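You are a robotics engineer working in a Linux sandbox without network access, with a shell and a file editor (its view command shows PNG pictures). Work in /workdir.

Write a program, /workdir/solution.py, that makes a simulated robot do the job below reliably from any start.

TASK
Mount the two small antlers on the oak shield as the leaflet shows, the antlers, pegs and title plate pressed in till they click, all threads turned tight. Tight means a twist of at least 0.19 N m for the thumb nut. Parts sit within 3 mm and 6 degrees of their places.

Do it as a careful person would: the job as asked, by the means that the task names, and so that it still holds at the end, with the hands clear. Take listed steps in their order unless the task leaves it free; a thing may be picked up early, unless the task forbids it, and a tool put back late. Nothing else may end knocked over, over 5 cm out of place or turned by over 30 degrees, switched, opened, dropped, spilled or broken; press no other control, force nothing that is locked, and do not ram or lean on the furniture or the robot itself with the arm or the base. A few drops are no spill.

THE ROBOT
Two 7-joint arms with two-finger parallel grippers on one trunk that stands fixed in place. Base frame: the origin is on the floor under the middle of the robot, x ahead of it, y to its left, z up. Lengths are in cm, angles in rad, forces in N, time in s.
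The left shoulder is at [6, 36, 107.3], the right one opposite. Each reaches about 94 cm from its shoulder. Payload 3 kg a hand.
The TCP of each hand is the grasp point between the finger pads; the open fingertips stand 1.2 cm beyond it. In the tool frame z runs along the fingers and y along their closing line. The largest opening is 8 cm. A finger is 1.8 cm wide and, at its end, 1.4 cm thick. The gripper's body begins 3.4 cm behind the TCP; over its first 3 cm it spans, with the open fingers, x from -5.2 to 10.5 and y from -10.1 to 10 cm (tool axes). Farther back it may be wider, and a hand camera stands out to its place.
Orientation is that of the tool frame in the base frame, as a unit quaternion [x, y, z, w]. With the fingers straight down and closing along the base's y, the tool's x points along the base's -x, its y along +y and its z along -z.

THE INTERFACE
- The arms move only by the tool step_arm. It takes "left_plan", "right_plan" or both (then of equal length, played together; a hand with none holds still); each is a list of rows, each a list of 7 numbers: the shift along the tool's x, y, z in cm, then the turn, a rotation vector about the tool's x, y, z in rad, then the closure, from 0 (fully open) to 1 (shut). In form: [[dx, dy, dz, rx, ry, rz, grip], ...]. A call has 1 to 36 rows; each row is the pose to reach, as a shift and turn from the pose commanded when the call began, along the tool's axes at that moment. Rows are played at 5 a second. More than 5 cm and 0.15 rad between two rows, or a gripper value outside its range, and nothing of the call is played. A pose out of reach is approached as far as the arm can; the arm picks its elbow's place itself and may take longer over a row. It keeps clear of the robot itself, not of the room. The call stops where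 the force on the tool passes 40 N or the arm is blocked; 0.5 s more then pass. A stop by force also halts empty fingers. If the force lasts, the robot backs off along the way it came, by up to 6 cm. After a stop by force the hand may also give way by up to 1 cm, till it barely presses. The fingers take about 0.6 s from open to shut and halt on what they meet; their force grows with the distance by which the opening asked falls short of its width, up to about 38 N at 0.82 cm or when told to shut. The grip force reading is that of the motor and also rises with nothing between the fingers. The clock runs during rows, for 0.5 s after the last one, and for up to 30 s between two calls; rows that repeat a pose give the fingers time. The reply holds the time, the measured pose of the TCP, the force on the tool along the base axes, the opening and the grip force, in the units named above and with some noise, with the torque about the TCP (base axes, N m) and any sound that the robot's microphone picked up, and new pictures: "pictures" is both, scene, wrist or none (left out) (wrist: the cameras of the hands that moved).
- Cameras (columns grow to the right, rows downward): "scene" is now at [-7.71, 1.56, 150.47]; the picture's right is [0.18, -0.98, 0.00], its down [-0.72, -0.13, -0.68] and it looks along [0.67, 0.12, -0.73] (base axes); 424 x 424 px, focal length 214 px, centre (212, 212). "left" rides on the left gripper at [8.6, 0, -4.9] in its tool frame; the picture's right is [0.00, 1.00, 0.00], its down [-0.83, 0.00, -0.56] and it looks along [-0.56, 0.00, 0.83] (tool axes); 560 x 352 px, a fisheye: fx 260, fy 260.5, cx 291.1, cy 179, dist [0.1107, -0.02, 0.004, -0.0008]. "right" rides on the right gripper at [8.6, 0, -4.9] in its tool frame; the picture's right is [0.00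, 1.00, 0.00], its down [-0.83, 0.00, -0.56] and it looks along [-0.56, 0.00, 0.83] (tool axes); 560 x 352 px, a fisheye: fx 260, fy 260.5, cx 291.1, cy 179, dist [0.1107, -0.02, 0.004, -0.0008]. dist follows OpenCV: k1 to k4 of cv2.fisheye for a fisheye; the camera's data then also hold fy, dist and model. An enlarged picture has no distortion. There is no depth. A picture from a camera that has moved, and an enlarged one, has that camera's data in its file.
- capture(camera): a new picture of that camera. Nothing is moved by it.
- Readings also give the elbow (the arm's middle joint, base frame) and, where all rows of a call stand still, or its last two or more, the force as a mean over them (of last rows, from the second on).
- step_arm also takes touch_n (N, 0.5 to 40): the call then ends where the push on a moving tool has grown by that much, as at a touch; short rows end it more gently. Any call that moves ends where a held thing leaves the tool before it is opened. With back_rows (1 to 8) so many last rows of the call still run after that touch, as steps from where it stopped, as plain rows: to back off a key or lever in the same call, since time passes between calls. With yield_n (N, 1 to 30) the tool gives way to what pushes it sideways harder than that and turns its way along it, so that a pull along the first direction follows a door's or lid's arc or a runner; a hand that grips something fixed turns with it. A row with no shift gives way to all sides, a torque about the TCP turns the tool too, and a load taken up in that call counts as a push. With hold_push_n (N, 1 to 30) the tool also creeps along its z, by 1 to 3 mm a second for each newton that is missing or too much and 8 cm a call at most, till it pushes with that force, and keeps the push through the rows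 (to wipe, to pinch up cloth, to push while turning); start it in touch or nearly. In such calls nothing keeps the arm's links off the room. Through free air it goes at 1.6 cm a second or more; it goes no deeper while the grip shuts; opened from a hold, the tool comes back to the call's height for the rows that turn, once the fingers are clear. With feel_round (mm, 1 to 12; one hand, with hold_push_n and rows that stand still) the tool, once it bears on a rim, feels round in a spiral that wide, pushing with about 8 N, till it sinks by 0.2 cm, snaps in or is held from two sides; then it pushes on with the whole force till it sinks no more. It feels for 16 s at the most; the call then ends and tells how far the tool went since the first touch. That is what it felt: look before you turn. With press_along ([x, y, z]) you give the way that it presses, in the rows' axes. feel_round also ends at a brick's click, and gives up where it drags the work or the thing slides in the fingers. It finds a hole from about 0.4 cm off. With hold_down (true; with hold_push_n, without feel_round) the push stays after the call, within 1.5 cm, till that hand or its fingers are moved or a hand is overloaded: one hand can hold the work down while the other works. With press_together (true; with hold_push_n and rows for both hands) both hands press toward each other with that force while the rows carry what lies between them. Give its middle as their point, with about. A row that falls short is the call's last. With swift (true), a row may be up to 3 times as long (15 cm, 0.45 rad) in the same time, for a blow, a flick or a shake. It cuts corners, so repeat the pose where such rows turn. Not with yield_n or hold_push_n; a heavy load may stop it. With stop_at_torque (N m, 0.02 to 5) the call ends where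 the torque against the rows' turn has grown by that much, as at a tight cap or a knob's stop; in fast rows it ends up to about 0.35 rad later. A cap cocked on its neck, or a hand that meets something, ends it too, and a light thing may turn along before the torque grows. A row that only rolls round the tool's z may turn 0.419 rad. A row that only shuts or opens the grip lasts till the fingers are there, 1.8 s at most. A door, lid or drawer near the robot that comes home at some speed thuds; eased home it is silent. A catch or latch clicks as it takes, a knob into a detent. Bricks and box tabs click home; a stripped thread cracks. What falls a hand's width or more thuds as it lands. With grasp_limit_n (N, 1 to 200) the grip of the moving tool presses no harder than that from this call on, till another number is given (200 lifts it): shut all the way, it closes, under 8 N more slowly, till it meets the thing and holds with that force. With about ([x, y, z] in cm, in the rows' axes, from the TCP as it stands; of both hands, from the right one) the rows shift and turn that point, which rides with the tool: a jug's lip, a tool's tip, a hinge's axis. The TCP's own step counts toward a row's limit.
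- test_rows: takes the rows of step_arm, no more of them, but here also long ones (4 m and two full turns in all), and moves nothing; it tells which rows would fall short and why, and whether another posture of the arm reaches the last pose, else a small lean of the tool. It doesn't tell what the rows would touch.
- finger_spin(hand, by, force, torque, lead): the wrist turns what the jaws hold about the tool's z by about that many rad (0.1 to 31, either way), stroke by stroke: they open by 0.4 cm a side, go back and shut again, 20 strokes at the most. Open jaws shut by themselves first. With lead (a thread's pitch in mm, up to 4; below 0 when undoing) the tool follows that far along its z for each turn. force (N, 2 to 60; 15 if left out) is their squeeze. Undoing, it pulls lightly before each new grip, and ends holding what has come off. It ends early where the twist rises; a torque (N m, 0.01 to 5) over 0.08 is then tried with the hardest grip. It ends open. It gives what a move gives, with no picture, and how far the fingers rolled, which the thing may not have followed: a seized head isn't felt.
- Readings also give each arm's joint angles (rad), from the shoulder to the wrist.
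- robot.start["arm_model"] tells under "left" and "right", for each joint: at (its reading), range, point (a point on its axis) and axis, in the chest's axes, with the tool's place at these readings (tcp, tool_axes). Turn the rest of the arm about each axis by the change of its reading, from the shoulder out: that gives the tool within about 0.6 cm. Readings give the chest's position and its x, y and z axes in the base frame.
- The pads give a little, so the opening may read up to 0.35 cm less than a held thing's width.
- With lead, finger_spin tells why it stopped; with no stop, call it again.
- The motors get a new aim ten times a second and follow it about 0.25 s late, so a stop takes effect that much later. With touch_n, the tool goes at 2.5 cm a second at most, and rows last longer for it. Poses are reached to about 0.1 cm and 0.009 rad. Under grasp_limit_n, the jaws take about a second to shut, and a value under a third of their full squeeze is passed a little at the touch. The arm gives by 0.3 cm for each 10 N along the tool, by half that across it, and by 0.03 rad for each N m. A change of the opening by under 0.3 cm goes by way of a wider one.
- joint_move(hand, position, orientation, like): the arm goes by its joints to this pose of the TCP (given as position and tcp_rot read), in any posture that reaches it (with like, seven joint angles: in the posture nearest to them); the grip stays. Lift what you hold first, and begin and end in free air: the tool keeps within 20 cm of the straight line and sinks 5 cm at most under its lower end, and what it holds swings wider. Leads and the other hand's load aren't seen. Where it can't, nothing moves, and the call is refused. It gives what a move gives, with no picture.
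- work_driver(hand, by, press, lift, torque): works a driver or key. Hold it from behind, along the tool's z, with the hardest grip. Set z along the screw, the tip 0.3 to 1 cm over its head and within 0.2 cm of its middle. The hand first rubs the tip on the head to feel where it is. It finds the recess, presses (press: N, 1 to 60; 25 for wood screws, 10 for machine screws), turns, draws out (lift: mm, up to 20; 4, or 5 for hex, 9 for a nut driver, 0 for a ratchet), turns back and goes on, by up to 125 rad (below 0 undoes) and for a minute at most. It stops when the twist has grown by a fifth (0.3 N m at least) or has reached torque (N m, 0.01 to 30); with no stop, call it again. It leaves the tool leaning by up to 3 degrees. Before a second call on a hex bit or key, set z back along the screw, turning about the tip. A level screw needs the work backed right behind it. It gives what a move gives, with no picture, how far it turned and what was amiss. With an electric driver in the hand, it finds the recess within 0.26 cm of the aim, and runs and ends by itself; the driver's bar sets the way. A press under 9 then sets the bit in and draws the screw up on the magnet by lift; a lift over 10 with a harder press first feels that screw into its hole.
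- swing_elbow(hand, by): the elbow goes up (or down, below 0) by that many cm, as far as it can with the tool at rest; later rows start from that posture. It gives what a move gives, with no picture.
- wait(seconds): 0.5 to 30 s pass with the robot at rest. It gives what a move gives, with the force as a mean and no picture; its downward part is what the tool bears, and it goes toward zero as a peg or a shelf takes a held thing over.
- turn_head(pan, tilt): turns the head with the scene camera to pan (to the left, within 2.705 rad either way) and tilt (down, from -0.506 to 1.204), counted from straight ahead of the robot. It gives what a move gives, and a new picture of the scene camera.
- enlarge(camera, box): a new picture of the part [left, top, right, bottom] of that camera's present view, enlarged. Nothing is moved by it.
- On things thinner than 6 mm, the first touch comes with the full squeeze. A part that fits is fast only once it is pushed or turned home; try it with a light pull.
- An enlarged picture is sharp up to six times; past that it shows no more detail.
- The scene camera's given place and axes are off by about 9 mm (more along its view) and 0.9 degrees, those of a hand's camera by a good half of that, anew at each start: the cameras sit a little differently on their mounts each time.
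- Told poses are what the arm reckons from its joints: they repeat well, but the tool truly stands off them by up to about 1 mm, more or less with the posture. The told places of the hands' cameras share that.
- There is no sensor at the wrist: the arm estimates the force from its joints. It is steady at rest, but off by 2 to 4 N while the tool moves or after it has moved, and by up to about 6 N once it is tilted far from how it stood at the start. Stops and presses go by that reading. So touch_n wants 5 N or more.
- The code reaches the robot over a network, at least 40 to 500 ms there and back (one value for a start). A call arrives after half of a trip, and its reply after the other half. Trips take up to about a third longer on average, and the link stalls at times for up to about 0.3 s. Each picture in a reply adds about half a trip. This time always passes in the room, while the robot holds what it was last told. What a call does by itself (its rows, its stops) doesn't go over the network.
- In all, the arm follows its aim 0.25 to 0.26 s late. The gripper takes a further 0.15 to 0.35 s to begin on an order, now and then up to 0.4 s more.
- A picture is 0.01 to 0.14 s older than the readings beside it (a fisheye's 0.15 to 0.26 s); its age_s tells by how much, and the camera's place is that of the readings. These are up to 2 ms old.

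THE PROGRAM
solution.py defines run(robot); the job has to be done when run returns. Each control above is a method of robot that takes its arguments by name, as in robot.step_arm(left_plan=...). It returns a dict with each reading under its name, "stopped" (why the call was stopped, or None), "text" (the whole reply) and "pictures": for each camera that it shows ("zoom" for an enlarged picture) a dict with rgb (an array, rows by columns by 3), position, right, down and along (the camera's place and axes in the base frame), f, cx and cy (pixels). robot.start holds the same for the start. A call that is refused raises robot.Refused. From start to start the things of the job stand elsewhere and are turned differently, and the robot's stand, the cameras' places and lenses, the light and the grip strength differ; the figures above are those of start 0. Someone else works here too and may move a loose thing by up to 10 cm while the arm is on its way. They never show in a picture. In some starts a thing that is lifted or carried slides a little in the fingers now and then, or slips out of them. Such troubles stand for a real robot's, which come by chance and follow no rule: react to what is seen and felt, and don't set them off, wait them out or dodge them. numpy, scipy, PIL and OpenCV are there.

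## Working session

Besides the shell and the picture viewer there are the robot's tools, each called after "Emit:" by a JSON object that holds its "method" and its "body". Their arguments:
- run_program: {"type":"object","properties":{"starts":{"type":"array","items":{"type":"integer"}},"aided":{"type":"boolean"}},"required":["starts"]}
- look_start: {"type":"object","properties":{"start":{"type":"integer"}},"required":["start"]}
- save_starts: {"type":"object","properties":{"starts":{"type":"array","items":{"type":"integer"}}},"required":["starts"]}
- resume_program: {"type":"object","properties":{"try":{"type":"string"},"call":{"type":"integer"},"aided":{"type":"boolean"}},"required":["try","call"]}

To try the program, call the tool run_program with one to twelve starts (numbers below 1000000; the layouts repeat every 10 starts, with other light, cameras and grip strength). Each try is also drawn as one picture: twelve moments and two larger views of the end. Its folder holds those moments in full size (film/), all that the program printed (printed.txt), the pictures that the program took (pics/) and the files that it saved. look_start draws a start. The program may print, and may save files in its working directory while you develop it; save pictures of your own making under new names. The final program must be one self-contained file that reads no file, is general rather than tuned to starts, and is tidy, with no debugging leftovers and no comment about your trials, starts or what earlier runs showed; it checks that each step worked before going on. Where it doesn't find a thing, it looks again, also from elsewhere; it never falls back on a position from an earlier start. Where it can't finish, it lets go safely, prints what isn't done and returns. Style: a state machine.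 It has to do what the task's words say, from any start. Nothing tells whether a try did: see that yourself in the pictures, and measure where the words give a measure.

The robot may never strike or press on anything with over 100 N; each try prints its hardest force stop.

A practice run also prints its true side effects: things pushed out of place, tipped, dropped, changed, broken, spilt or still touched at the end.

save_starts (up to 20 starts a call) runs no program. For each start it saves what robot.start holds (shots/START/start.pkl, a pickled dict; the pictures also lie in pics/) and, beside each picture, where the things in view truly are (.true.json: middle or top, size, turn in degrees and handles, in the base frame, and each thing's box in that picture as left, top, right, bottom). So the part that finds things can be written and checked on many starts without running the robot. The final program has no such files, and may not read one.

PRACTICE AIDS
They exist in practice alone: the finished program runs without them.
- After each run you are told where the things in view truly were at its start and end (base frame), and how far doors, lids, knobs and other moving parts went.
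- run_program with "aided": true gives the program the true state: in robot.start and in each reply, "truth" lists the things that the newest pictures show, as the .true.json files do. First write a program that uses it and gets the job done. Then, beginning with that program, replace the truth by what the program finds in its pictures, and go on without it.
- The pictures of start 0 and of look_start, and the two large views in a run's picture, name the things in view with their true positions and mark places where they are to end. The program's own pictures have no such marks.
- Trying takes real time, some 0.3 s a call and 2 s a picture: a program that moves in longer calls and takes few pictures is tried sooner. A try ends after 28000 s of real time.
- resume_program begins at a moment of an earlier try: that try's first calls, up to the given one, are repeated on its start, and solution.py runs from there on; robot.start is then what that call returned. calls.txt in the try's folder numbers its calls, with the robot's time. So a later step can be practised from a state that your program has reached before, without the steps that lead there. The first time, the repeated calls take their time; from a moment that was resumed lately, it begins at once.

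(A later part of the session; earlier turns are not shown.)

View /workdir/pics/a.png

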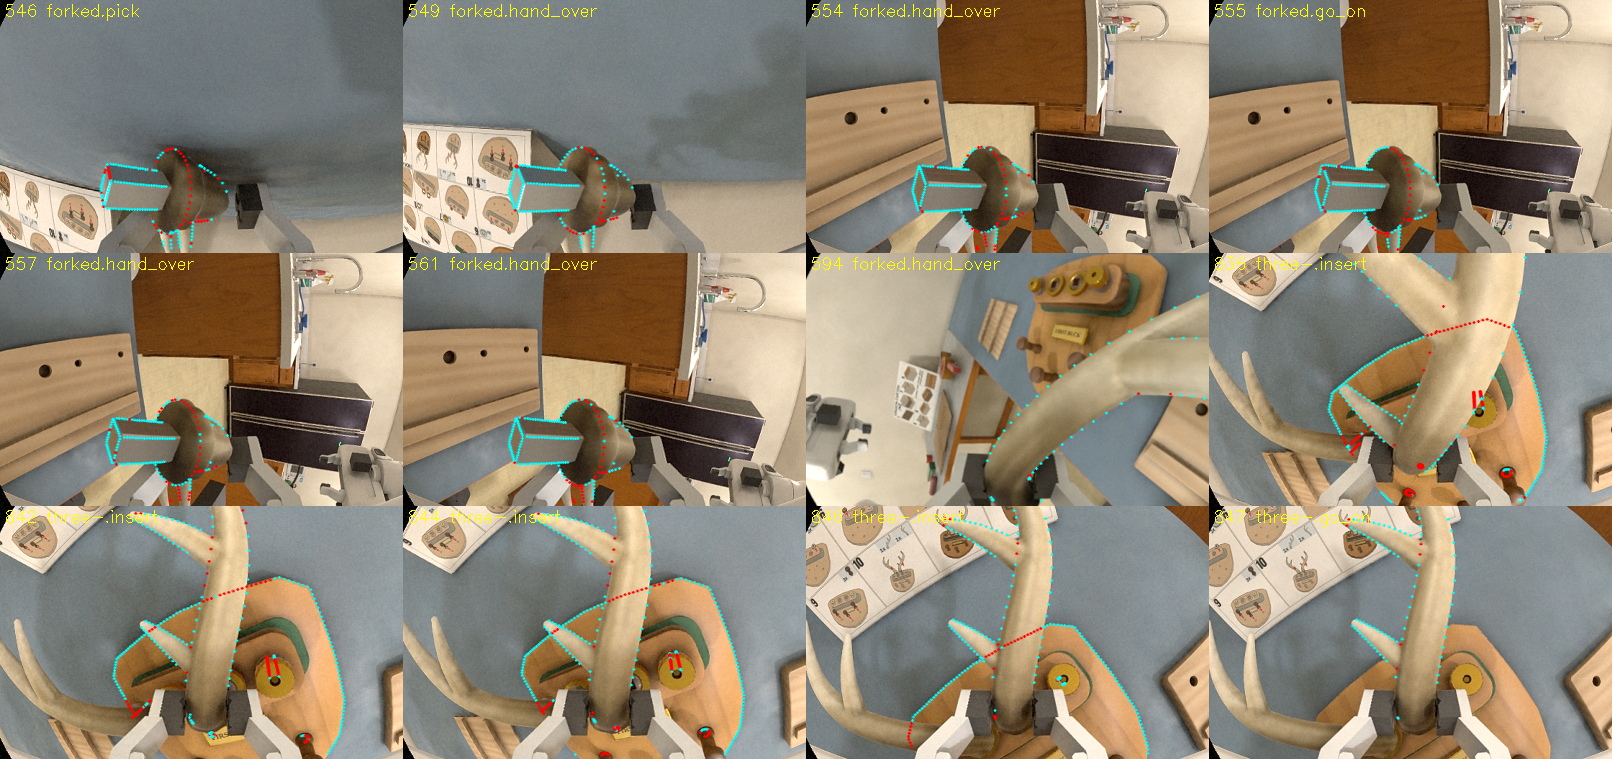

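```bash
cd /workdir; ls; wc -l dev/s*.py; cat dev/s4_arm.py
```

```text
dev
dev_bak1
dev_bak2
dev_bak3
dev_bak4
pics
runs
shots
solution.py
start0
tab.py
    89 dev/s1_base.py
   220 dev/s2_shapes.py
   186 dev/s2b_kit.py
   328 dev/s3_vision.py
   109 dev/s3b_scan.py
   169 dev/s4_arm.py
   465 dev/s5_plan.py
   310 dev/s6_bench.py
   531 dev/s7_job.py
  2407 total

# ---------------------------------------------------------------- arms

POSTURE = [0.0, -0.3, 0.0, 2.5, 0.0, 0.8, 0.0]      # the joints of an arm that waits with its elbow up


def hand_pose(p, yaw, lean=(0.0, 0.0, 0.0)):
    """The tool pointing down with its camera behind it, seen along yaw, then turned by lean."""
    return frame(p, rot(*lean) @ rot(z=yaw) @ DOWN)


class Arm:
    """One arm with its gripper and camera."""

    def __init__(self, robot, side, reply):
        self.robot, self.side = robot, side
        self.sign = 1 if side == 'left' else -1
        self.shoulder = np.array(reply['chest position']) + [6.0, 36.0 * self.sign, 0.0]
        self.camera = Camera()
        self.grip = 0.0
        self.load = None            # the thing that it holds
        self.grasp = None           # the tool's pose in the frame of that thing
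        self.clicked = False        # whether a catch was heard to take, and not to give since
        self.read(reply)

    @property
    def pose(self):
        return shifted(self.told, self.camera.rise * UP)

    def read(self, reply):
        side = self.side
        if side + '_position' in reply:
            self.told = frame(reply[side + '_position'], Rotation.from_quat(reply[side + '_tcp_rot']).as_matrix())
            self.width = reply[side + '_width']
            joints = reply[side + '_joint angles']
            self.wound = self.sign * (joints[6] + np.pi / 4)
            self.twisted = max(abs(joints[0]), abs(joints[2]), abs(joints[4])) > 2.0
        for sound in re.findall(r'\b(snap|click|pop)\b', ' '.join(re.findall('heard:.*', reply['text']))):
            self.clicked = sound != 'pop'
        if self.load:
            self.load.pose = self.pose @ inv(self.grasp)
            if 'left the tool' in reply['text']:
                self.load = None
        return reply

    def hold(self, thing, T):
        """Notes that the thing, which stands at T, is in the hand."""
        self.load, self.grasp, thing.pose = thing, inv(T) @ self.pose, T

    def bearing(self, p, z):
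        """The yaw at which a hand at p that points along z has its wrist in the middle of its range."""
        angle = np.arctan2(p[..., 1] - self.shoulder[1], p[..., 0] - self.shoulder[0])
        return angle - self.sign * np.pi / 4 + z[..., 0] * np.sin(angle) - z[..., 1] * np.cos(angle)

    def roll(self, T):
        x, z = T[..., :3, 0], T[..., :3, 2]
        back = x - (z - UP) * x[..., 2:] / np.minimum(z[..., 2:] - 1, -1e-6)
        return wrap(np.arctan2(-back[..., 1], -back[..., 0]) - self.bearing(T[..., :3, 3], z))

    def wrist(self, T):
        """The middle of the wrist for tool poses, and the axis that it bends about."""
        z = T[..., :3, 2]
        flange = T[..., :3, 3] - 20.7 * z
        axis = unit(np.cross(z, self.shoulder - flange))
        return flange + 8.8 * np.cross(axis, z), axis

    def strain(self, T, most=0.95):
        """How awkward tool poses are: infinite where they are out of reach or lean by more than most."""
        lean = np.arccos(np.clip(-T[..., 2, 2], -1, 1))
        roll = np.abs(self.roll(T)) + 0.7 * np.maximum(lean - 0.8, 0)
        stretch = norm(self.wrist(T)[0] - self.shoulder, axis=-1)
        cost = (2.5 * lean ** 2 + np.interp(stretch, [68.5, 71.0, 71.65], [0, 0.7, 5])
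                + np.interp(roll, [0, 2.4, 2.7, 3.08], [0, 0.1, 0.5, 4]))
        return np.where((lean < most) & (roll < 3.08) & (stretch < 71.65), cost, np.inf)

    def way(self, poses, pace):
        """Poses on the way through the given ones, each of which is repeated, with the wrist kept in its range."""
        way, roll = [self.pose], self.wound
        for B in poses:
            A = way[-1]
            lean_a, lean_b = (rotvec(swing(-UP, T[:3, 2])) for T in (A, B))
            start = roll + wrap(self.roll(A) - roll)
            shift, turn = gap(A, B)
            roll = start + wrap(self.roll(B) - start) if turn < 0.4 else self.roll(B)
            n = int(max(shift / pace, 1.1 * max(turn, abs(roll - start)) / 0.14)) + 1
            while True:
                leg = [A]
                for t in np.arange(1, n + 1) / n:
                    p, lean = A[:3, 3] + t * (B[:3, 3] - A[:3, 3]), lean_a + t * (lean_b - lean_a)
                    leg.append(hand_pose(p, start + t * (roll - start) + self.bearing(p, -rot(*lean)[:, 2]), lean))
                if max(gap(a, b)[1] for a, b in zip(leg, leg[1:])) < 0.14:
                    break
                n += 1 + n // 8
            way += leg[1:] + [B]
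        return way[1:]

    def rows(self, way):
        steps = [inv(self.pose) @ T for T in way]
        return [[*map(float, S[:3, 3]), *map(float, rotvec(S[:3, :3])), float(self.grip)] for S in steps]

    def reaches(self, *poses):
        """Whether it can move through the poses."""
        way = self.way(poses, 4.0)
        rows = self.rows(way[::-1][::1 + len(way) // 36][::-1])
        return 'fall short' not in self.robot.test_rows(**{self.side + '_plan': rows})['text']

    def play(self, rows, **options):
        return self.read(self.robot.step_arm(**{self.side + '_plan': rows}, **options))

    def go(self, *poses, pace=4.0, **options):
        """Moves through the poses, by pace cm a row."""
        way = self.way(poses, pace)
        while True:
            n = 1
            while n < min(36, len(way)) and gap(self.pose, way[n])[1] < 2.4:
                n += 1
            now, way = way[:n], way[n:]
            reply = self.play(self.rows(now), **options)
            if reply['stopped'] or not way:
                return reply

    def settle(self, T):
        """Moves to a pose nearby and takes out what the arm falls short."""
        reply = self.go(T, pace=2.0)
        shift, turn = gap(self.pose, T)
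        if not reply['stopped'] and (shift > 0.025 or turn > 0.004):
            reply = self.go(T)
        return reply

    def untwist(self):
        """Takes up its usual posture again, in free air."""
        self.read(self.robot.joint_move(hand=self.side, position=self.told[:3, 3].tolist(), like=POSTURE,
                                        orientation=Rotation.from_matrix(self.told[:3, :3]).as_quat().tolist()))

    def aim_jaws(self, width):
        """Sets the opening for the moves to come."""
        self.grip = float(np.clip(1 - width / 8.0, 0, 1))

    def jaws(self, width, force=200.0):
        self.aim_jaws(width)
        return self.play(self.rows([self.pose] * 2), grasp_limit_n=force)

    def feel(self, force, width):
        """Pushes straight down and feels round for a hole, in a spiral of that many mm."""
        down = [float(v) for v in -self.pose[2, :3]]
        return self.play(self.rows([self.pose] * 3), hold_push_n=force, feel_round=width, press_along=down)

    def push(self, force, sway=0.0):
        """Pushes straight down for a moment, while the hand goes once round a circle of the radius sway."""
        down = [float(v) for v in -self.pose[2, :3]]
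        way = [shifted(self.pose, step) for step in level(circle(sway, n=6), 0)] + [self.pose] * 2
        return self.play(self.rows(way), hold_push_n=force, press_along=down)

    def stroke(self, force, shift):
        """Pushes straight down while the hand moves slowly by shift."""
        down = [float(v) for v in -self.pose[2, :3]]
        way = [self.pose] * 3 + [shifted(self.pose, t * shift) for t in np.linspace(0, 1, 2 + int(4 * norm(shift)))]
        return self.play(self.rows(way), hold_push_n=force, press_along=down)

    def spin(self, by, force, torque):
        """Screws in what is between the fingers, and tells whether the twist rose to that torque."""
        reply = self.read(self.robot.finger_spin(hand=self.side, by=by, force=force, torque=torque, lead=1.0))
        self.aim_jaws(self.width)
        return 'rose to the torque' in reply['text']

    def look(self):
        load = [(self.load.shape, inv(self.grasp))] if self.load else []
        reply = self.read(self.robot.capture(camera=self.side))
        return View(reply['pictures'][self.side], self.camera, self.width, load)
```

```bash
cd /workdir; cat dev/s7_job.py
```

```text
# ---------------------------------------------------------------- the job

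SNUG = 0.25         # N m; a nut needs 0.19
TIGHT = 0.5         # N m; more than the hardest grip passes on, as the wrist reads twists only roughly
TRIES = 20          # plans for each part

# How far a held thing is looked for along and about the tool's axes, and how far off it is expected to be
FLAT_HOLD = (0.2, 0.1, 0.1, 0.0, 0.04, 0.0), (0.3, 0.08, 0.1, 0.02, 0.1, 0.02)
FLAT_SLIP = (1.2, 0.0, 1.2, 0.0, 0.5, 0.0), (1.2, 0.3, 0.4, 0.08, 0.4, 0.08)
BENT_HOLD = (0.1, 0.1, 0.1, 0.04, 0.08, 0.04), (0.1, 0.08, 0.1, 0.04, 0.06, 0.04)
BENT_SLIP = (0.5, 0.0, 0.5, 0.12, 0.45, 0.12), (0.3, 0.1, 0.3, 0.1, 0.4, 0.1)
SLIDES = list(product((0.0, -0.4, 0.4), (0.0, -0.4, 0.4), (0.0, -0.15, 0.15, -0.3, 0.3)))


class Job:
    """The state machine. Each state is a method that gives the next state, or None at the end."""

    def __init__(self, robot):
        self.robot, self.bench = robot, Bench(robot)
        self.steps = [(kind, seat) for kind, part in PARTS.items() for seat in part.seats]
        self.tries = 0
        self.surveyed = False
        self.thing = self.plan = None
        self.arm = self.bench.arms[0]
        self.taken = None           # the tool's pose in the held thing's frame, as it was grasped or last slid
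        self.seen = False           # whether the last picture showed how the held thing sits
        self.failed = None          # the state in which something went wrong since the last grasp
        self.retried = False        # whether the held thing has had a second try

    def run(self):
        state = self.survey
        while state:
            try:
                state = state()
            except (Trouble, self.robot.Refused) as trouble:
                print(f'{state.__name__}: {trouble}')
                self.failed, self.tries = state, self.tries + 1
                state = None if state == self.finish else self.recover if self.tries < TRIES else self.finish

    @property
    def part(self):
        return PARTS[self.steps[0][0]]

    @property
    def seat(self):
        return self.bench.shield.pose @ self.steps[0][1]

    def height(self):
        return (self.thing.pose - self.seat)[2, 3]

    def astray(self, thing, seat):
        """How far the thing's lower end is from standing straight over the seat."""
        return thing.shape.apart(thing.pose, shifted(seat, (thing.pose - seat)[2, 3] * UP), 0.7)

    def seated(self, thing):
        """Whether the thing is on or in its seat, if perhaps not all the way."""
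        return self.astray(thing, self.seat) < 0.6 and (thing.pose - self.seat)[2, 3] < self.part.entry - 0.2

    # deciding

    def survey(self):
        self.bench.survey(0.5 * self.tries)
        self.surveyed, self.tries = True, 0
        return self.choose

    def find_missing(self):
        """Looks for all that is missing, and tells whether the next step can be taken."""
        bench = self.bench
        for thing in [bench.shield] + bench.loose():
            if not thing.known and thing is not self.arm.load and not bench.search(thing):
                print(f'the {thing.kind} is nowhere to be seen')
                if thing is bench.shield or thing.kind == self.steps[0][0]:
                    return False
        return True

    def choose(self):
        bench = self.bench
        if not self.steps or self.tries >= TRIES or not self.find_missing():
            return self.finish
        kind = self.steps[0][0]
        screwing = any(kind == 'nut' for kind, _ in self.steps)
        if overreach(bench.arms[0], bench.shield.pose).max() > (0.6 if screwing else 3.0):
            return self.draw
        things = [thing for thing in bench.loose() if thing.kind == kind]
        for thing in things:
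            if self.seated(thing) and (self.failed != self.check or self.part.ending == 'screw' or self.arm.clicked):
                self.thing = thing
                return self.check
        for thing in things:
            bench.study(thing)
        plans = [(self.route(thing), thing) for thing in things]
        if any(plan for plan, _ in plans):
            self.plan, self.thing = min((pair for pair in plans if pair[0]), key=lambda pair: pair[0].cost)
            return self.pick
        self.tries += 1
        for thing in things:
            others = [other for other in bench.loose() if other.known and other is not thing]
            for other in sorted(others, key=lambda other: norm(other.middle - thing.middle) - other.shape.radius)[:2]:
                if self.route(thing, other) and self.plan_aside(other, [(other.shape, other.pose)]):
                    return self.pick
        self.thing = things[self.tries % len(things)]
        return self.drag

    def route(self, thing, *absent, held=None):
        """A plan for the next step of the thing toward its seat, as if the things absent were not there."""
        bench = self.bench
        return plan_part(bench.arms, bench.room(thing, *absent), bench.table, thing.kind, thing.pose, self.seat, held)

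    def plan_aside(self, thing, barred):
        """Plans to move a thing to a free spot outside the (shape, pose) pairs barred; tells whether it can be."""
        bench = self.bench
        picks = first_holds(bench.arms, bench.room(thing), thing.kind, thing.pose, False)
        room = Room(bench.covers() + barred, bench.table[1, 0])
        self.thing, self.plan = thing, plan_down(picks, room, bench.table, thing.kind, thing.pose)
        return self.plan is not None

    def draw(self):
        """Draws the shield nearer by a stud, so that an upright hand reaches the nuts."""
        bench, shield = self.bench, self.bench.shield
        arm = self.arm = bench.arms[0]
        self.tries += 1
        stud, shift, way = plan_draw(arm, shield.pose, bench.room(shield, *bench.mounted(), *bench.loose()),
                                     bench.room(shield, *bench.mounted()))
        swept = [(shield.shape, T) for T in way[::-2]]
        for thing in bench.loose():
            if thing.known and Room(swept, np.inf).lift(apply(thing.pose, thing.shape.body) * [1, 1, 0] + TABLE * UP, 1.0) > 0.1:
                if self.plan_aside(thing, swept):
                    return self.pick
        nuts = [part for part in bench.mounted() if part.kind == 'nut' and norm(part.seat[:2, 3] - stud[:2]) < 1]
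        places = [(stud, level(line, 0)[0], 2.4 if nuts else 0.6, (0.0, 0.4, 0.8), 0.0) for line in circle(1, n=24)[:12]]
        ends = [Options(arm, bench.room(shield, *nuts), [T], pinches(shield.shape, places), 2.0)
                for T in (shield.pose, shifted(shield.pose, shift))]
        ends[0].costs += ends[1].costs
        cost, _, k = ends[0].best()
        if not np.isfinite(cost):
            raise Trouble('the shield is out of reach')
        self.thing, grasps = shield, ends[0].grasps
        if self.reach_for(grasps.poses[k], grasps.widths[k] + 2.0):
            arm.jaws(0.0, 30)
            arm.go(shifted(arm.pose, shift), pace=0.4, touch_n=15)
            bench.put(shield, way[-1])
            self.let_go(arm)
            shield.known = bench.locate(shield, arm.look())
        return self.choose

    def drag(self):
        """Draws a part that no hand can take into the open, with the fingertips pressed lightly onto it."""
        bench, thing = self.bench, self.thing
        arm, hand, shift = plan_drag(bench.arms, bench.room(thing), bench.table, thing.kind, thing.pose)
        self.arm = arm
        arm.jaws(0.0)
        bench.travel(arm, shifted(hand, 1.0 * UP))
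        arm.go(shifted(hand, -0.8 * UP), pace=0.15, touch_n=5)
        arm.stroke(4.0, shift)
        arm.go(shifted(arm.pose, 5.0 * UP))
        thing.pose, thing.known = shifted(thing.pose, shift), False
        return self.choose

    # fetching

    def reach_for(self, grasp, opening):
        """Brings the open fingers round the thing, looking on the way; tells whether it lay where it was thought to."""
        bench, arm, thing, planned = self.bench, self.arm, self.thing, self.thing.pose
        arm.aim_jaws(opening)
        bench.travel(arm, backed(planned @ grasp, 9.0))
        for back in (3.5, 0.0, None):
            view, others = arm.look(), [other for other in bench.loose() if other.known]
            thing.known = bench.locate(thing, view)
            if thing.known and back and not self.tries:
                bench.recheck(view, thing.middle, thing)
            turned = thing.known and thing.read(view)
            if turned or gap(planned @ grasp, thing.pose @ grasp)[0] > 0.6 or not all(
                    other.known for other in (thing, *others)):
                arm.go(backed(planned @ grasp, 9.0))
                self.tries += 1
                return False
            if back is not None or gap(arm.pose, thing.pose @ grasp)[0] > 0.12:
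                self.creep(arm, backed(thing.pose @ grasp, back or 0.0), 0.3 if back else 0.08)
        return True

    def creep(self, arm, goal, within):
        """Moves the hand a short way through free air, and stops at a touch."""
        for _ in range(3):
            arm.go(goal, pace=0.5, touch_n=8)
            if gap(arm.pose, goal)[0] < within:
                return
        if gap(arm.pose, goal)[0] > 0.3:
            raise Trouble('the hand is held up')

    def pick(self):
        thing, plan = self.thing, self.plan
        arm = self.arm = plan.arm
        options = Options(arm, self.bench.room(thing), holdable(thing.shape, thing.pose),
                          Grasps([plan.grasp], [plan.width], [0]))
        thing.pose = options.poses[options.best()[1]]
        if not self.reach_for(plan.grasp, plan.width + SPARE):
            return self.choose
        self.close_on(arm, thing.pose, plan)
        self.failed, self.retried = None, False
        return self.onward()

    def close_on(self, arm, T, plan):
        """Shuts the arm's fingers on the thing, which stands at T, and goes over to that plan."""
        thing = self.thing
        arm.jaws(0.0, PARTS[thing.kind].squeeze)
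        if not -0.55 < arm.width - plan.width < 0.35:
            raise Trouble(f'the fingers did not close on the {thing.kind} as they should')
        off = (inv(arm.pose) @ T @ plan.grasp)[1, 3]
        arm.hold(thing, shifted(T, -off * arm.pose[:3, 1]))
        self.arm, self.plan, self.taken, self.seen, arm.clicked = arm, plan, arm.grasp, True, False

    @property
    def hold(self):
        return self.arm, Grasps([self.arm.grasp], [self.plan.width], [0])

    def onward(self):
        """The state in which the plan goes on, once the thing is in the hand."""
        return self.hand_over if self.plan.then else self.insert if self.plan.spot is None else self.set_down

    def carry(self, goal):
        """Brings the held thing to the pose goal, and gives a picture by which its place in the hand is known."""
        self.bench.travel(self.arm, goal @ self.arm.grasp)
        return self.eye_load()

    def eye_load(self):
        """Measures how the thing sits between the fingers, where it may have slid; gives the picture."""
        arm, thing, view = self.arm, self.thing, self.arm.look()
        if not arm.load or arm.width < self.plan.width - 0.8:
            arm.load = None
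            raise Trouble(f'the {thing.kind} has left the hand')
        view.load, pivot, taken = (), backed(arm.pose, -0.55), arm.pose @ inv(self.taken)
        bent = 'antler' in thing.kind
        hold, slip = (BENT_HOLD, BENT_SLIP) if bent else (FLAT_HOLD, FLAT_SLIP)
        best = self.bench.match(thing, taken, [view], *hold, 0.1, pivot)
        if best.match < (0.88 if bent else 0.7):
            fits = [(0.15, self.bench.match(thing, taken, [view], *slip, 0.12, pivot))]
            fits += [(0.03 + 0.1 * norm([x, z, 3 * turn]),
                      self.bench.match(thing, moved(taken, pivot, [x, 0, z, 0, turn, 0]), [view], *hold, 0.1, pivot))
                     for x, z, turn in SLIDES if bent]
            doubt, slid = max(fits, key=lambda entry: entry[1].match - entry[0])
            if slid.match - doubt > best.match:
                best, self.taken = slid, inv(slid.pose) @ arm.pose
        self.seen = best.match > (0.55 if bent else 0.45)
        if self.seen:
            thing.pose = best.pose
            if thing.read(view) or not bent or best.match > 0.9 and best.seen > 0.5:
                self.taken = inv(thing.pose) @ arm.pose
            arm.hold(thing, thing.pose)
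        view.load = [(thing.shape, inv(arm.grasp))]
        return view

    def let_go(self, arm, back=9.0):
        """Opens the fingers as far as there is room, so that nothing stays wedged between them, and backs off."""
        room, width = self.bench.room(self.thing), np.array([min(arm.width, 8.0)])
        free = [spare for spare in (SPARE, 1.4) if room.hand_lifts(arm, arm.pose[None], width, spare, (0.2,)) <= 0]
        arm.load = None
        arm.jaws(arm.width + max(free, default=0.8))
        arm.go(backed(arm.pose, 2.0), backed(arm.pose, back), pace=1.5)

    def hand_over(self):
        """Holds the thing out to the other hand, which takes it and goes on."""
        bench, giver, thing, plan, then = self.bench, self.arm, self.thing, self.plan, self.plan.then
        taker, self.tries = then.arm, self.tries + 1
        self.carry(shifted(thing.pose, bench.lifts(giver, bench.airspace(), giver.pose[None]).clip(0) * UP))
        bench.park(taker)
        spots = meetings(bench.airspace(), bench.table, thing.shape,
                         (giver, plan.grasp, plan.width), (taker, then.grasp, then.width))
        spot = next((T for cost, T in spots if np.isfinite(cost) and giver.reaches(T @ plan.grasp)
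                     and taker.reaches(backed(T @ then.grasp, 14.0), T @ then.grasp)), None)
        if spot is None:
            raise Trouble(f'the hands cannot meet to pass the {thing.kind}')
        bench.cruise(giver, spot @ plan.grasp)
        self.eye_load()
        T = min(thing.shape.alike(thing.pose), key=lambda T: gap(T, spot)[1])
        if not self.seen or not hands_clear((inv(T) @ giver.pose, plan.width), (then.grasp, then.width)):
            raise Trouble(f'the other hand cannot get at the {thing.kind}')
        taker.aim_jaws(then.width + SPARE)
        bench.cruise(taker, backed(T @ then.grasp, 14.0))
        try:
            for back, within in ((3.0, 0.3), (0.0, 0.08)):
                self.creep(taker, backed(T @ then.grasp, back), within)
            self.close_on(taker, T, then)
        except Trouble:
            self.let_go(taker, 14.0)
            raise
        self.let_go(giver, 14.0)
        return self.go_on

    def go_on(self):
        """Plans anew for a thing that is in the hand."""
        self.eye_load()
        plan = self.seen and self.thing.kind == self.steps[0][0] and self.route(self.thing, held=self.hold)
        if not plan:
            raise Trouble(f'as it is held, the {self.thing.kind} gets no nearer to its place')
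        self.plan = plan
        return self.onward()

    def set_down(self):
        """Lays the held thing on a free spot of the table, for a new grasp."""
        arm, thing, spot = self.arm, self.thing, self.plan.spot
        view = self.carry(shifted(spot, (2.5 if self.seen else 2.5 + thing.shape.radius) * UP))
        self.bench.recheck(view, thing.middle, thing)
        if gap(thing.pose, spot)[1] > 2.5:
            spot = spot @ flat(0, 0, 0, np.pi)
        hand = spot @ arm.grasp
        if self.seen:
            arm.settle(shifted(hand, 1.0 * UP))
        arm.go(shifted(hand, -0.3 * UP), pace=0.15, touch_n=5)
        thing.pose = spot
        self.let_go(arm)
        thing.known = self.bench.locate(thing, arm.look())
        self.tries += 1
        return self.choose

    # mounting

    def seating(self, loyalty):
        """The held part's pose in its seat that suits the hand, and how high over it the fingers must stop."""
        thing, seat = self.thing, self.seat
        if not thing.shape.turns:
            seat = frame(seat[:3, 3], swing(thing.pose[:3, 2], UP) @ thing.pose[:3, :3])
        options = Options(self.arm, self.bench.room(), seatings(thing.kind, seat), self.hold[1], 0.7, self.part.drop + 0.25)
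        options.costs += [[loyalty * gap(T, thing.pose)[1]] for T in options.poses]
        cost, i, _ = options.best()
        if not np.isfinite(cost):
            raise Trouble(f'as it is held, the {thing.kind} does not go to its place')
        return options.poses[i], min(options.lifts[i, 0], self.part.drop)

    def see_shield(self, view):
        """Measures the shield anew, and tells whether the view showed it; if not, it is looked for."""
        if self.bench.locate(self.bench.shield, view):
            return True
        if not self.bench.search(self.bench.shield):
            raise Trouble('the shield is nowhere to be seen')
        return False

    def line_up(self, view):
        """Brings the held part just over its seat; gives that seat and the height at which to let go."""
        arm, thing = self.arm, self.thing
        for _ in range(6):
            if not self.seen:
                raise Trouble(f'the {thing.kind} is not in the hand as it was')
            seat, lift = self.seating(2.0 * self.see_shield(view))
            over = shifted(seat, (self.part.entry + 0.45) * UP)
            shift, turn = gap(thing.pose, over)
            if shift > 2.0 or turn > 0.25:
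                view = self.carry(shifted(over, 0.5 * UP))
                continue
            near = self.astray(thing, seat) < 0.4
            arm.settle(over @ arm.grasp)
            if near:
                return seat, lift
            view = self.eye_load()
        raise Trouble(f'the {thing.kind} cannot be brought over its place')

    def lower(self, lift):
        """Lowers the part to lift over its seat, feeling for the way if it bears on the rim."""
        arm, felt = self.arm, False
        for _ in range(3):
            if arm.clicked or not arm.load or self.height() < lift + 0.12:
                return
            if arm.go(shifted(arm.pose, (lift - self.height()) * UP), pace=0.25, touch_n=6)['stopped'] and arm.load:
                if self.height() > self.part.entry - 0.35 and not felt:
                    arm.feel(8.0, 3.0)
                    felt = True
                elif self.part.ending == 'click':
                    return

    def insert(self):
        arm, part, thing = self.arm, self.part, self.thing
        view = self.carry(shifted(self.seating(0.0)[0], (part.entry + 1.0) * UP))
        for _ in range(4):
            seat, lift = self.line_up(view)
            for stage in [part.entry - 0.9, lift] if part.entry > 3 else [lift]:
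                self.lower(stage)
                if arm.clicked:
                    return self.release
                self.bench.locate(self.bench.shield, self.eye_load())
                limit = part.entry - 0.35 if part.ending == 'click' else stage + 0.35
                if self.height() > limit or self.astray(thing, frame(self.seat[:3, 3], seat[:3, :3])) > 0.6:
                    break
            else:
                return self.push_home if part.ending == 'click' else self.release
            arm.go(shifted(arm.pose, max(part.entry + 1.0 - self.height(), 0.7) * UP), pace=1.0)
            view = self.eye_load()
        raise Trouble(f'the {thing.kind} does not go into its place')

    def push_home(self):
        """Pushes harder and harder, with a slight rocking, till the part clicks."""
        arm = self.arm
        for force, sway in ((10, 0.0), (16, 0.0), (16, 0.15), (24, 0.15), (30, 0.0)):
            if arm.load and not arm.clicked:
                arm.push(force, sway)
        if arm.load and not arm.clicked and not self.part.top:
            raise Trouble(f'the {self.thing.kind} does not click')
        return self.release

    def release(self):
        self.let_go(self.arm)
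        return self.check

    def misfit(self):
        """How far over its seat the part is at its highest, or None if it is not on the way to it."""
        bench, thing, arm = self.bench, self.thing, self.arm
        near = [arm.look()] if gap(arm.pose, self.seat)[0] < 18 else []
        for view in chain(near, bench.circle_round(arm, self.seat[:3, 3], 20.0, (1.5, -1.5, 0.0))):
            if self.see_shield(view):
                seat = min(thing.shape.alike(self.seat), key=lambda T: gap(T, thing.pose)[1])
                fits = [bench.match(thing, shifted(seat, up * UP), [view], [0, 0, up, 0, tilt, 0],
                                    [0.06, 0.06, 0.5, 0.03, 0.05, 0.02], 0.1, shifted(seat, up * UP))
                        for up, tilt in ((0, 0), (self.part.entry / 2, 0.1))]
                best = fits[1] if fits[1].match > fits[0].match + 0.06 else fits[0]
                if best.match > 0.5:
                    thing.pose = best.pose
                    thing.read(view)
                    if thing.kind in READERS and gap(thing.pose, self.seat)[1] > 2:
                        return None
                    return (apply(best.pose, thing.shape.body) - apply(seat, thing.shape.body))[:, 2].max()
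        return None

    def check(self):
        """Looks whether the part is in its seat, and presses on it with the fingertips if it stands proud."""
        part = self.part
        for presses in range(3):
            proud = self.misfit()
            if proud is None:
                raise Trouble(f'the {self.thing.kind} is not in its place')
            if part.ending == 'screw' and proud < 0.45:
                return self.screw
            if proud < (0.35 if part.ending == 'rest' else 0.6 if self.arm.clicked else -np.inf):
                return self.done
            if presses < 2 and part.top:
                self.press(proud, 10 if part.ending == 'rest' else 25 + 8 * presses)
        raise Trouble(f'the {self.thing.kind} does not sit right')

    def press(self, proud, force):
        arm, (height, opening) = self.arm, self.part.top
        tips = [hand_pose(height * UP, yaw) @ twist([0, 0, 0, 0, lean, 0]) @ flat(np.clip(4 * lean, -0.8, 0.8), 0, -1.2)
                for yaw in np.arange(12) * np.pi / 6 for lean in np.arange(-0.6, 0.7, 0.15)]
        options = Options(arm, self.bench.room(self.thing), [self.seat],
                          Grasps(tips, [opening] * len(tips), [0] * len(tips)), 0.0)
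        cost, _, k = options.best()
        if not np.isfinite(cost):
            raise Trouble(f'there is no room to press on the {self.thing.kind}')
        arm.jaws(opening)
        self.bench.travel(arm, shifted(options.hands[0, k], (proud + 1.0) * UP))
        arm.go(shifted(options.hands[0, k], -(0.3 + 0.04 * force) * UP), pace=0.15, touch_n=force)
        arm.go(backed(arm.pose, 9.0))
        arm.jaws(5.0)

    def screw(self):
        """Spins the nut down with an upright hand, centred anew each time, and tightens it with the hardest grip."""
        bench, snug = self.bench, False
        arm = self.arm = bench.arms[0]
        for n in range(8):
            point = apply(self.seat, 1.4 * UP)
            hand = hand_pose(point, arm.bearing(point, -UP))
            arm.aim_jaws(3.6)
            if gap(arm.pose, hand)[0] > 1.5:
                self.thing.pose = self.seat
                bench.travel(arm, backed(hand, 3.0))
            if not self.see_shield(arm.look()):
                continue
            self.creep(arm, frame(apply(self.seat, 1.4 * UP), hand[:3, :3]), 0.08)
            if not snug:
                snug = arm.spin(15.0, 20 if n < 3 else 60, SNUG)
                continue
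            arm.spin(2.0, 60, TIGHT)
            arm.go(backed(arm.pose, 9.0))
            proud = self.misfit()
            if proud is not None and proud < 0.2 - THREAD:
                return self.done
            snug = False
        raise Trouble('the nut does not come tight')

    def done(self):
        kind, seat = self.steps.pop(0)
        self.thing.seat = shifted(seat, -THREAD * UP) if kind == 'nut' else seat
        self.thing.known, self.bench.shunned = True, []
        self.bench.put(self.bench.shield, self.bench.shield.pose)
        self.thing, self.failed, self.tries, self.arm.clicked = None, None, 0, False
        return self.choose

    # when things go wrong

    def recover(self):
        """Tries again with what the hand still holds, or lays it down; else backs off and counts the thing as missing."""
        bench, arm, thing = self.bench, self.arm, self.thing
        if not self.surveyed:
            self.tries += 4
            return self.survey
        bench.shunned.append(arm.pose)
        mounting = self.failed in (self.insert, self.push_home)
        if mounting and (arm.clicked or not arm.load and self.astray(thing, self.seat) < 1.0):
            return self.release
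        if arm.load:
            self.find_missing()
            if self.seen and not self.retried and self.failed != self.go_on:
                self.retried = True
                return self.go_on
            plan = plan_down([self.hold], bench.room(), bench.table, thing.kind, thing.pose)
            if plan:
                self.plan = plan
                return self.set_down
            self.lay_down()
        else:
            self.let_go(arm)
        if thing:
            thing.known = False
        return self.choose

    def lay_down(self):
        """Lowers the held thing where it is till it touches, and lets go."""
        arm = self.arm
        arm.go(shifted(arm.pose, (TABLE - arm.pose[2, 3]) * UP), pace=0.5, touch_n=6)
        self.let_go(arm)

    def finish(self):
        left = [kind for kind, _ in self.steps]
        print('not mounted: ' + ', '.join(left) if left else 'all parts are mounted')
        if self.arm.load:
            self.lay_down()
        for arm in self.bench.arms:
            self.bench.park(arm)
        return None


def run(robot):
    Job(robot).run()
```

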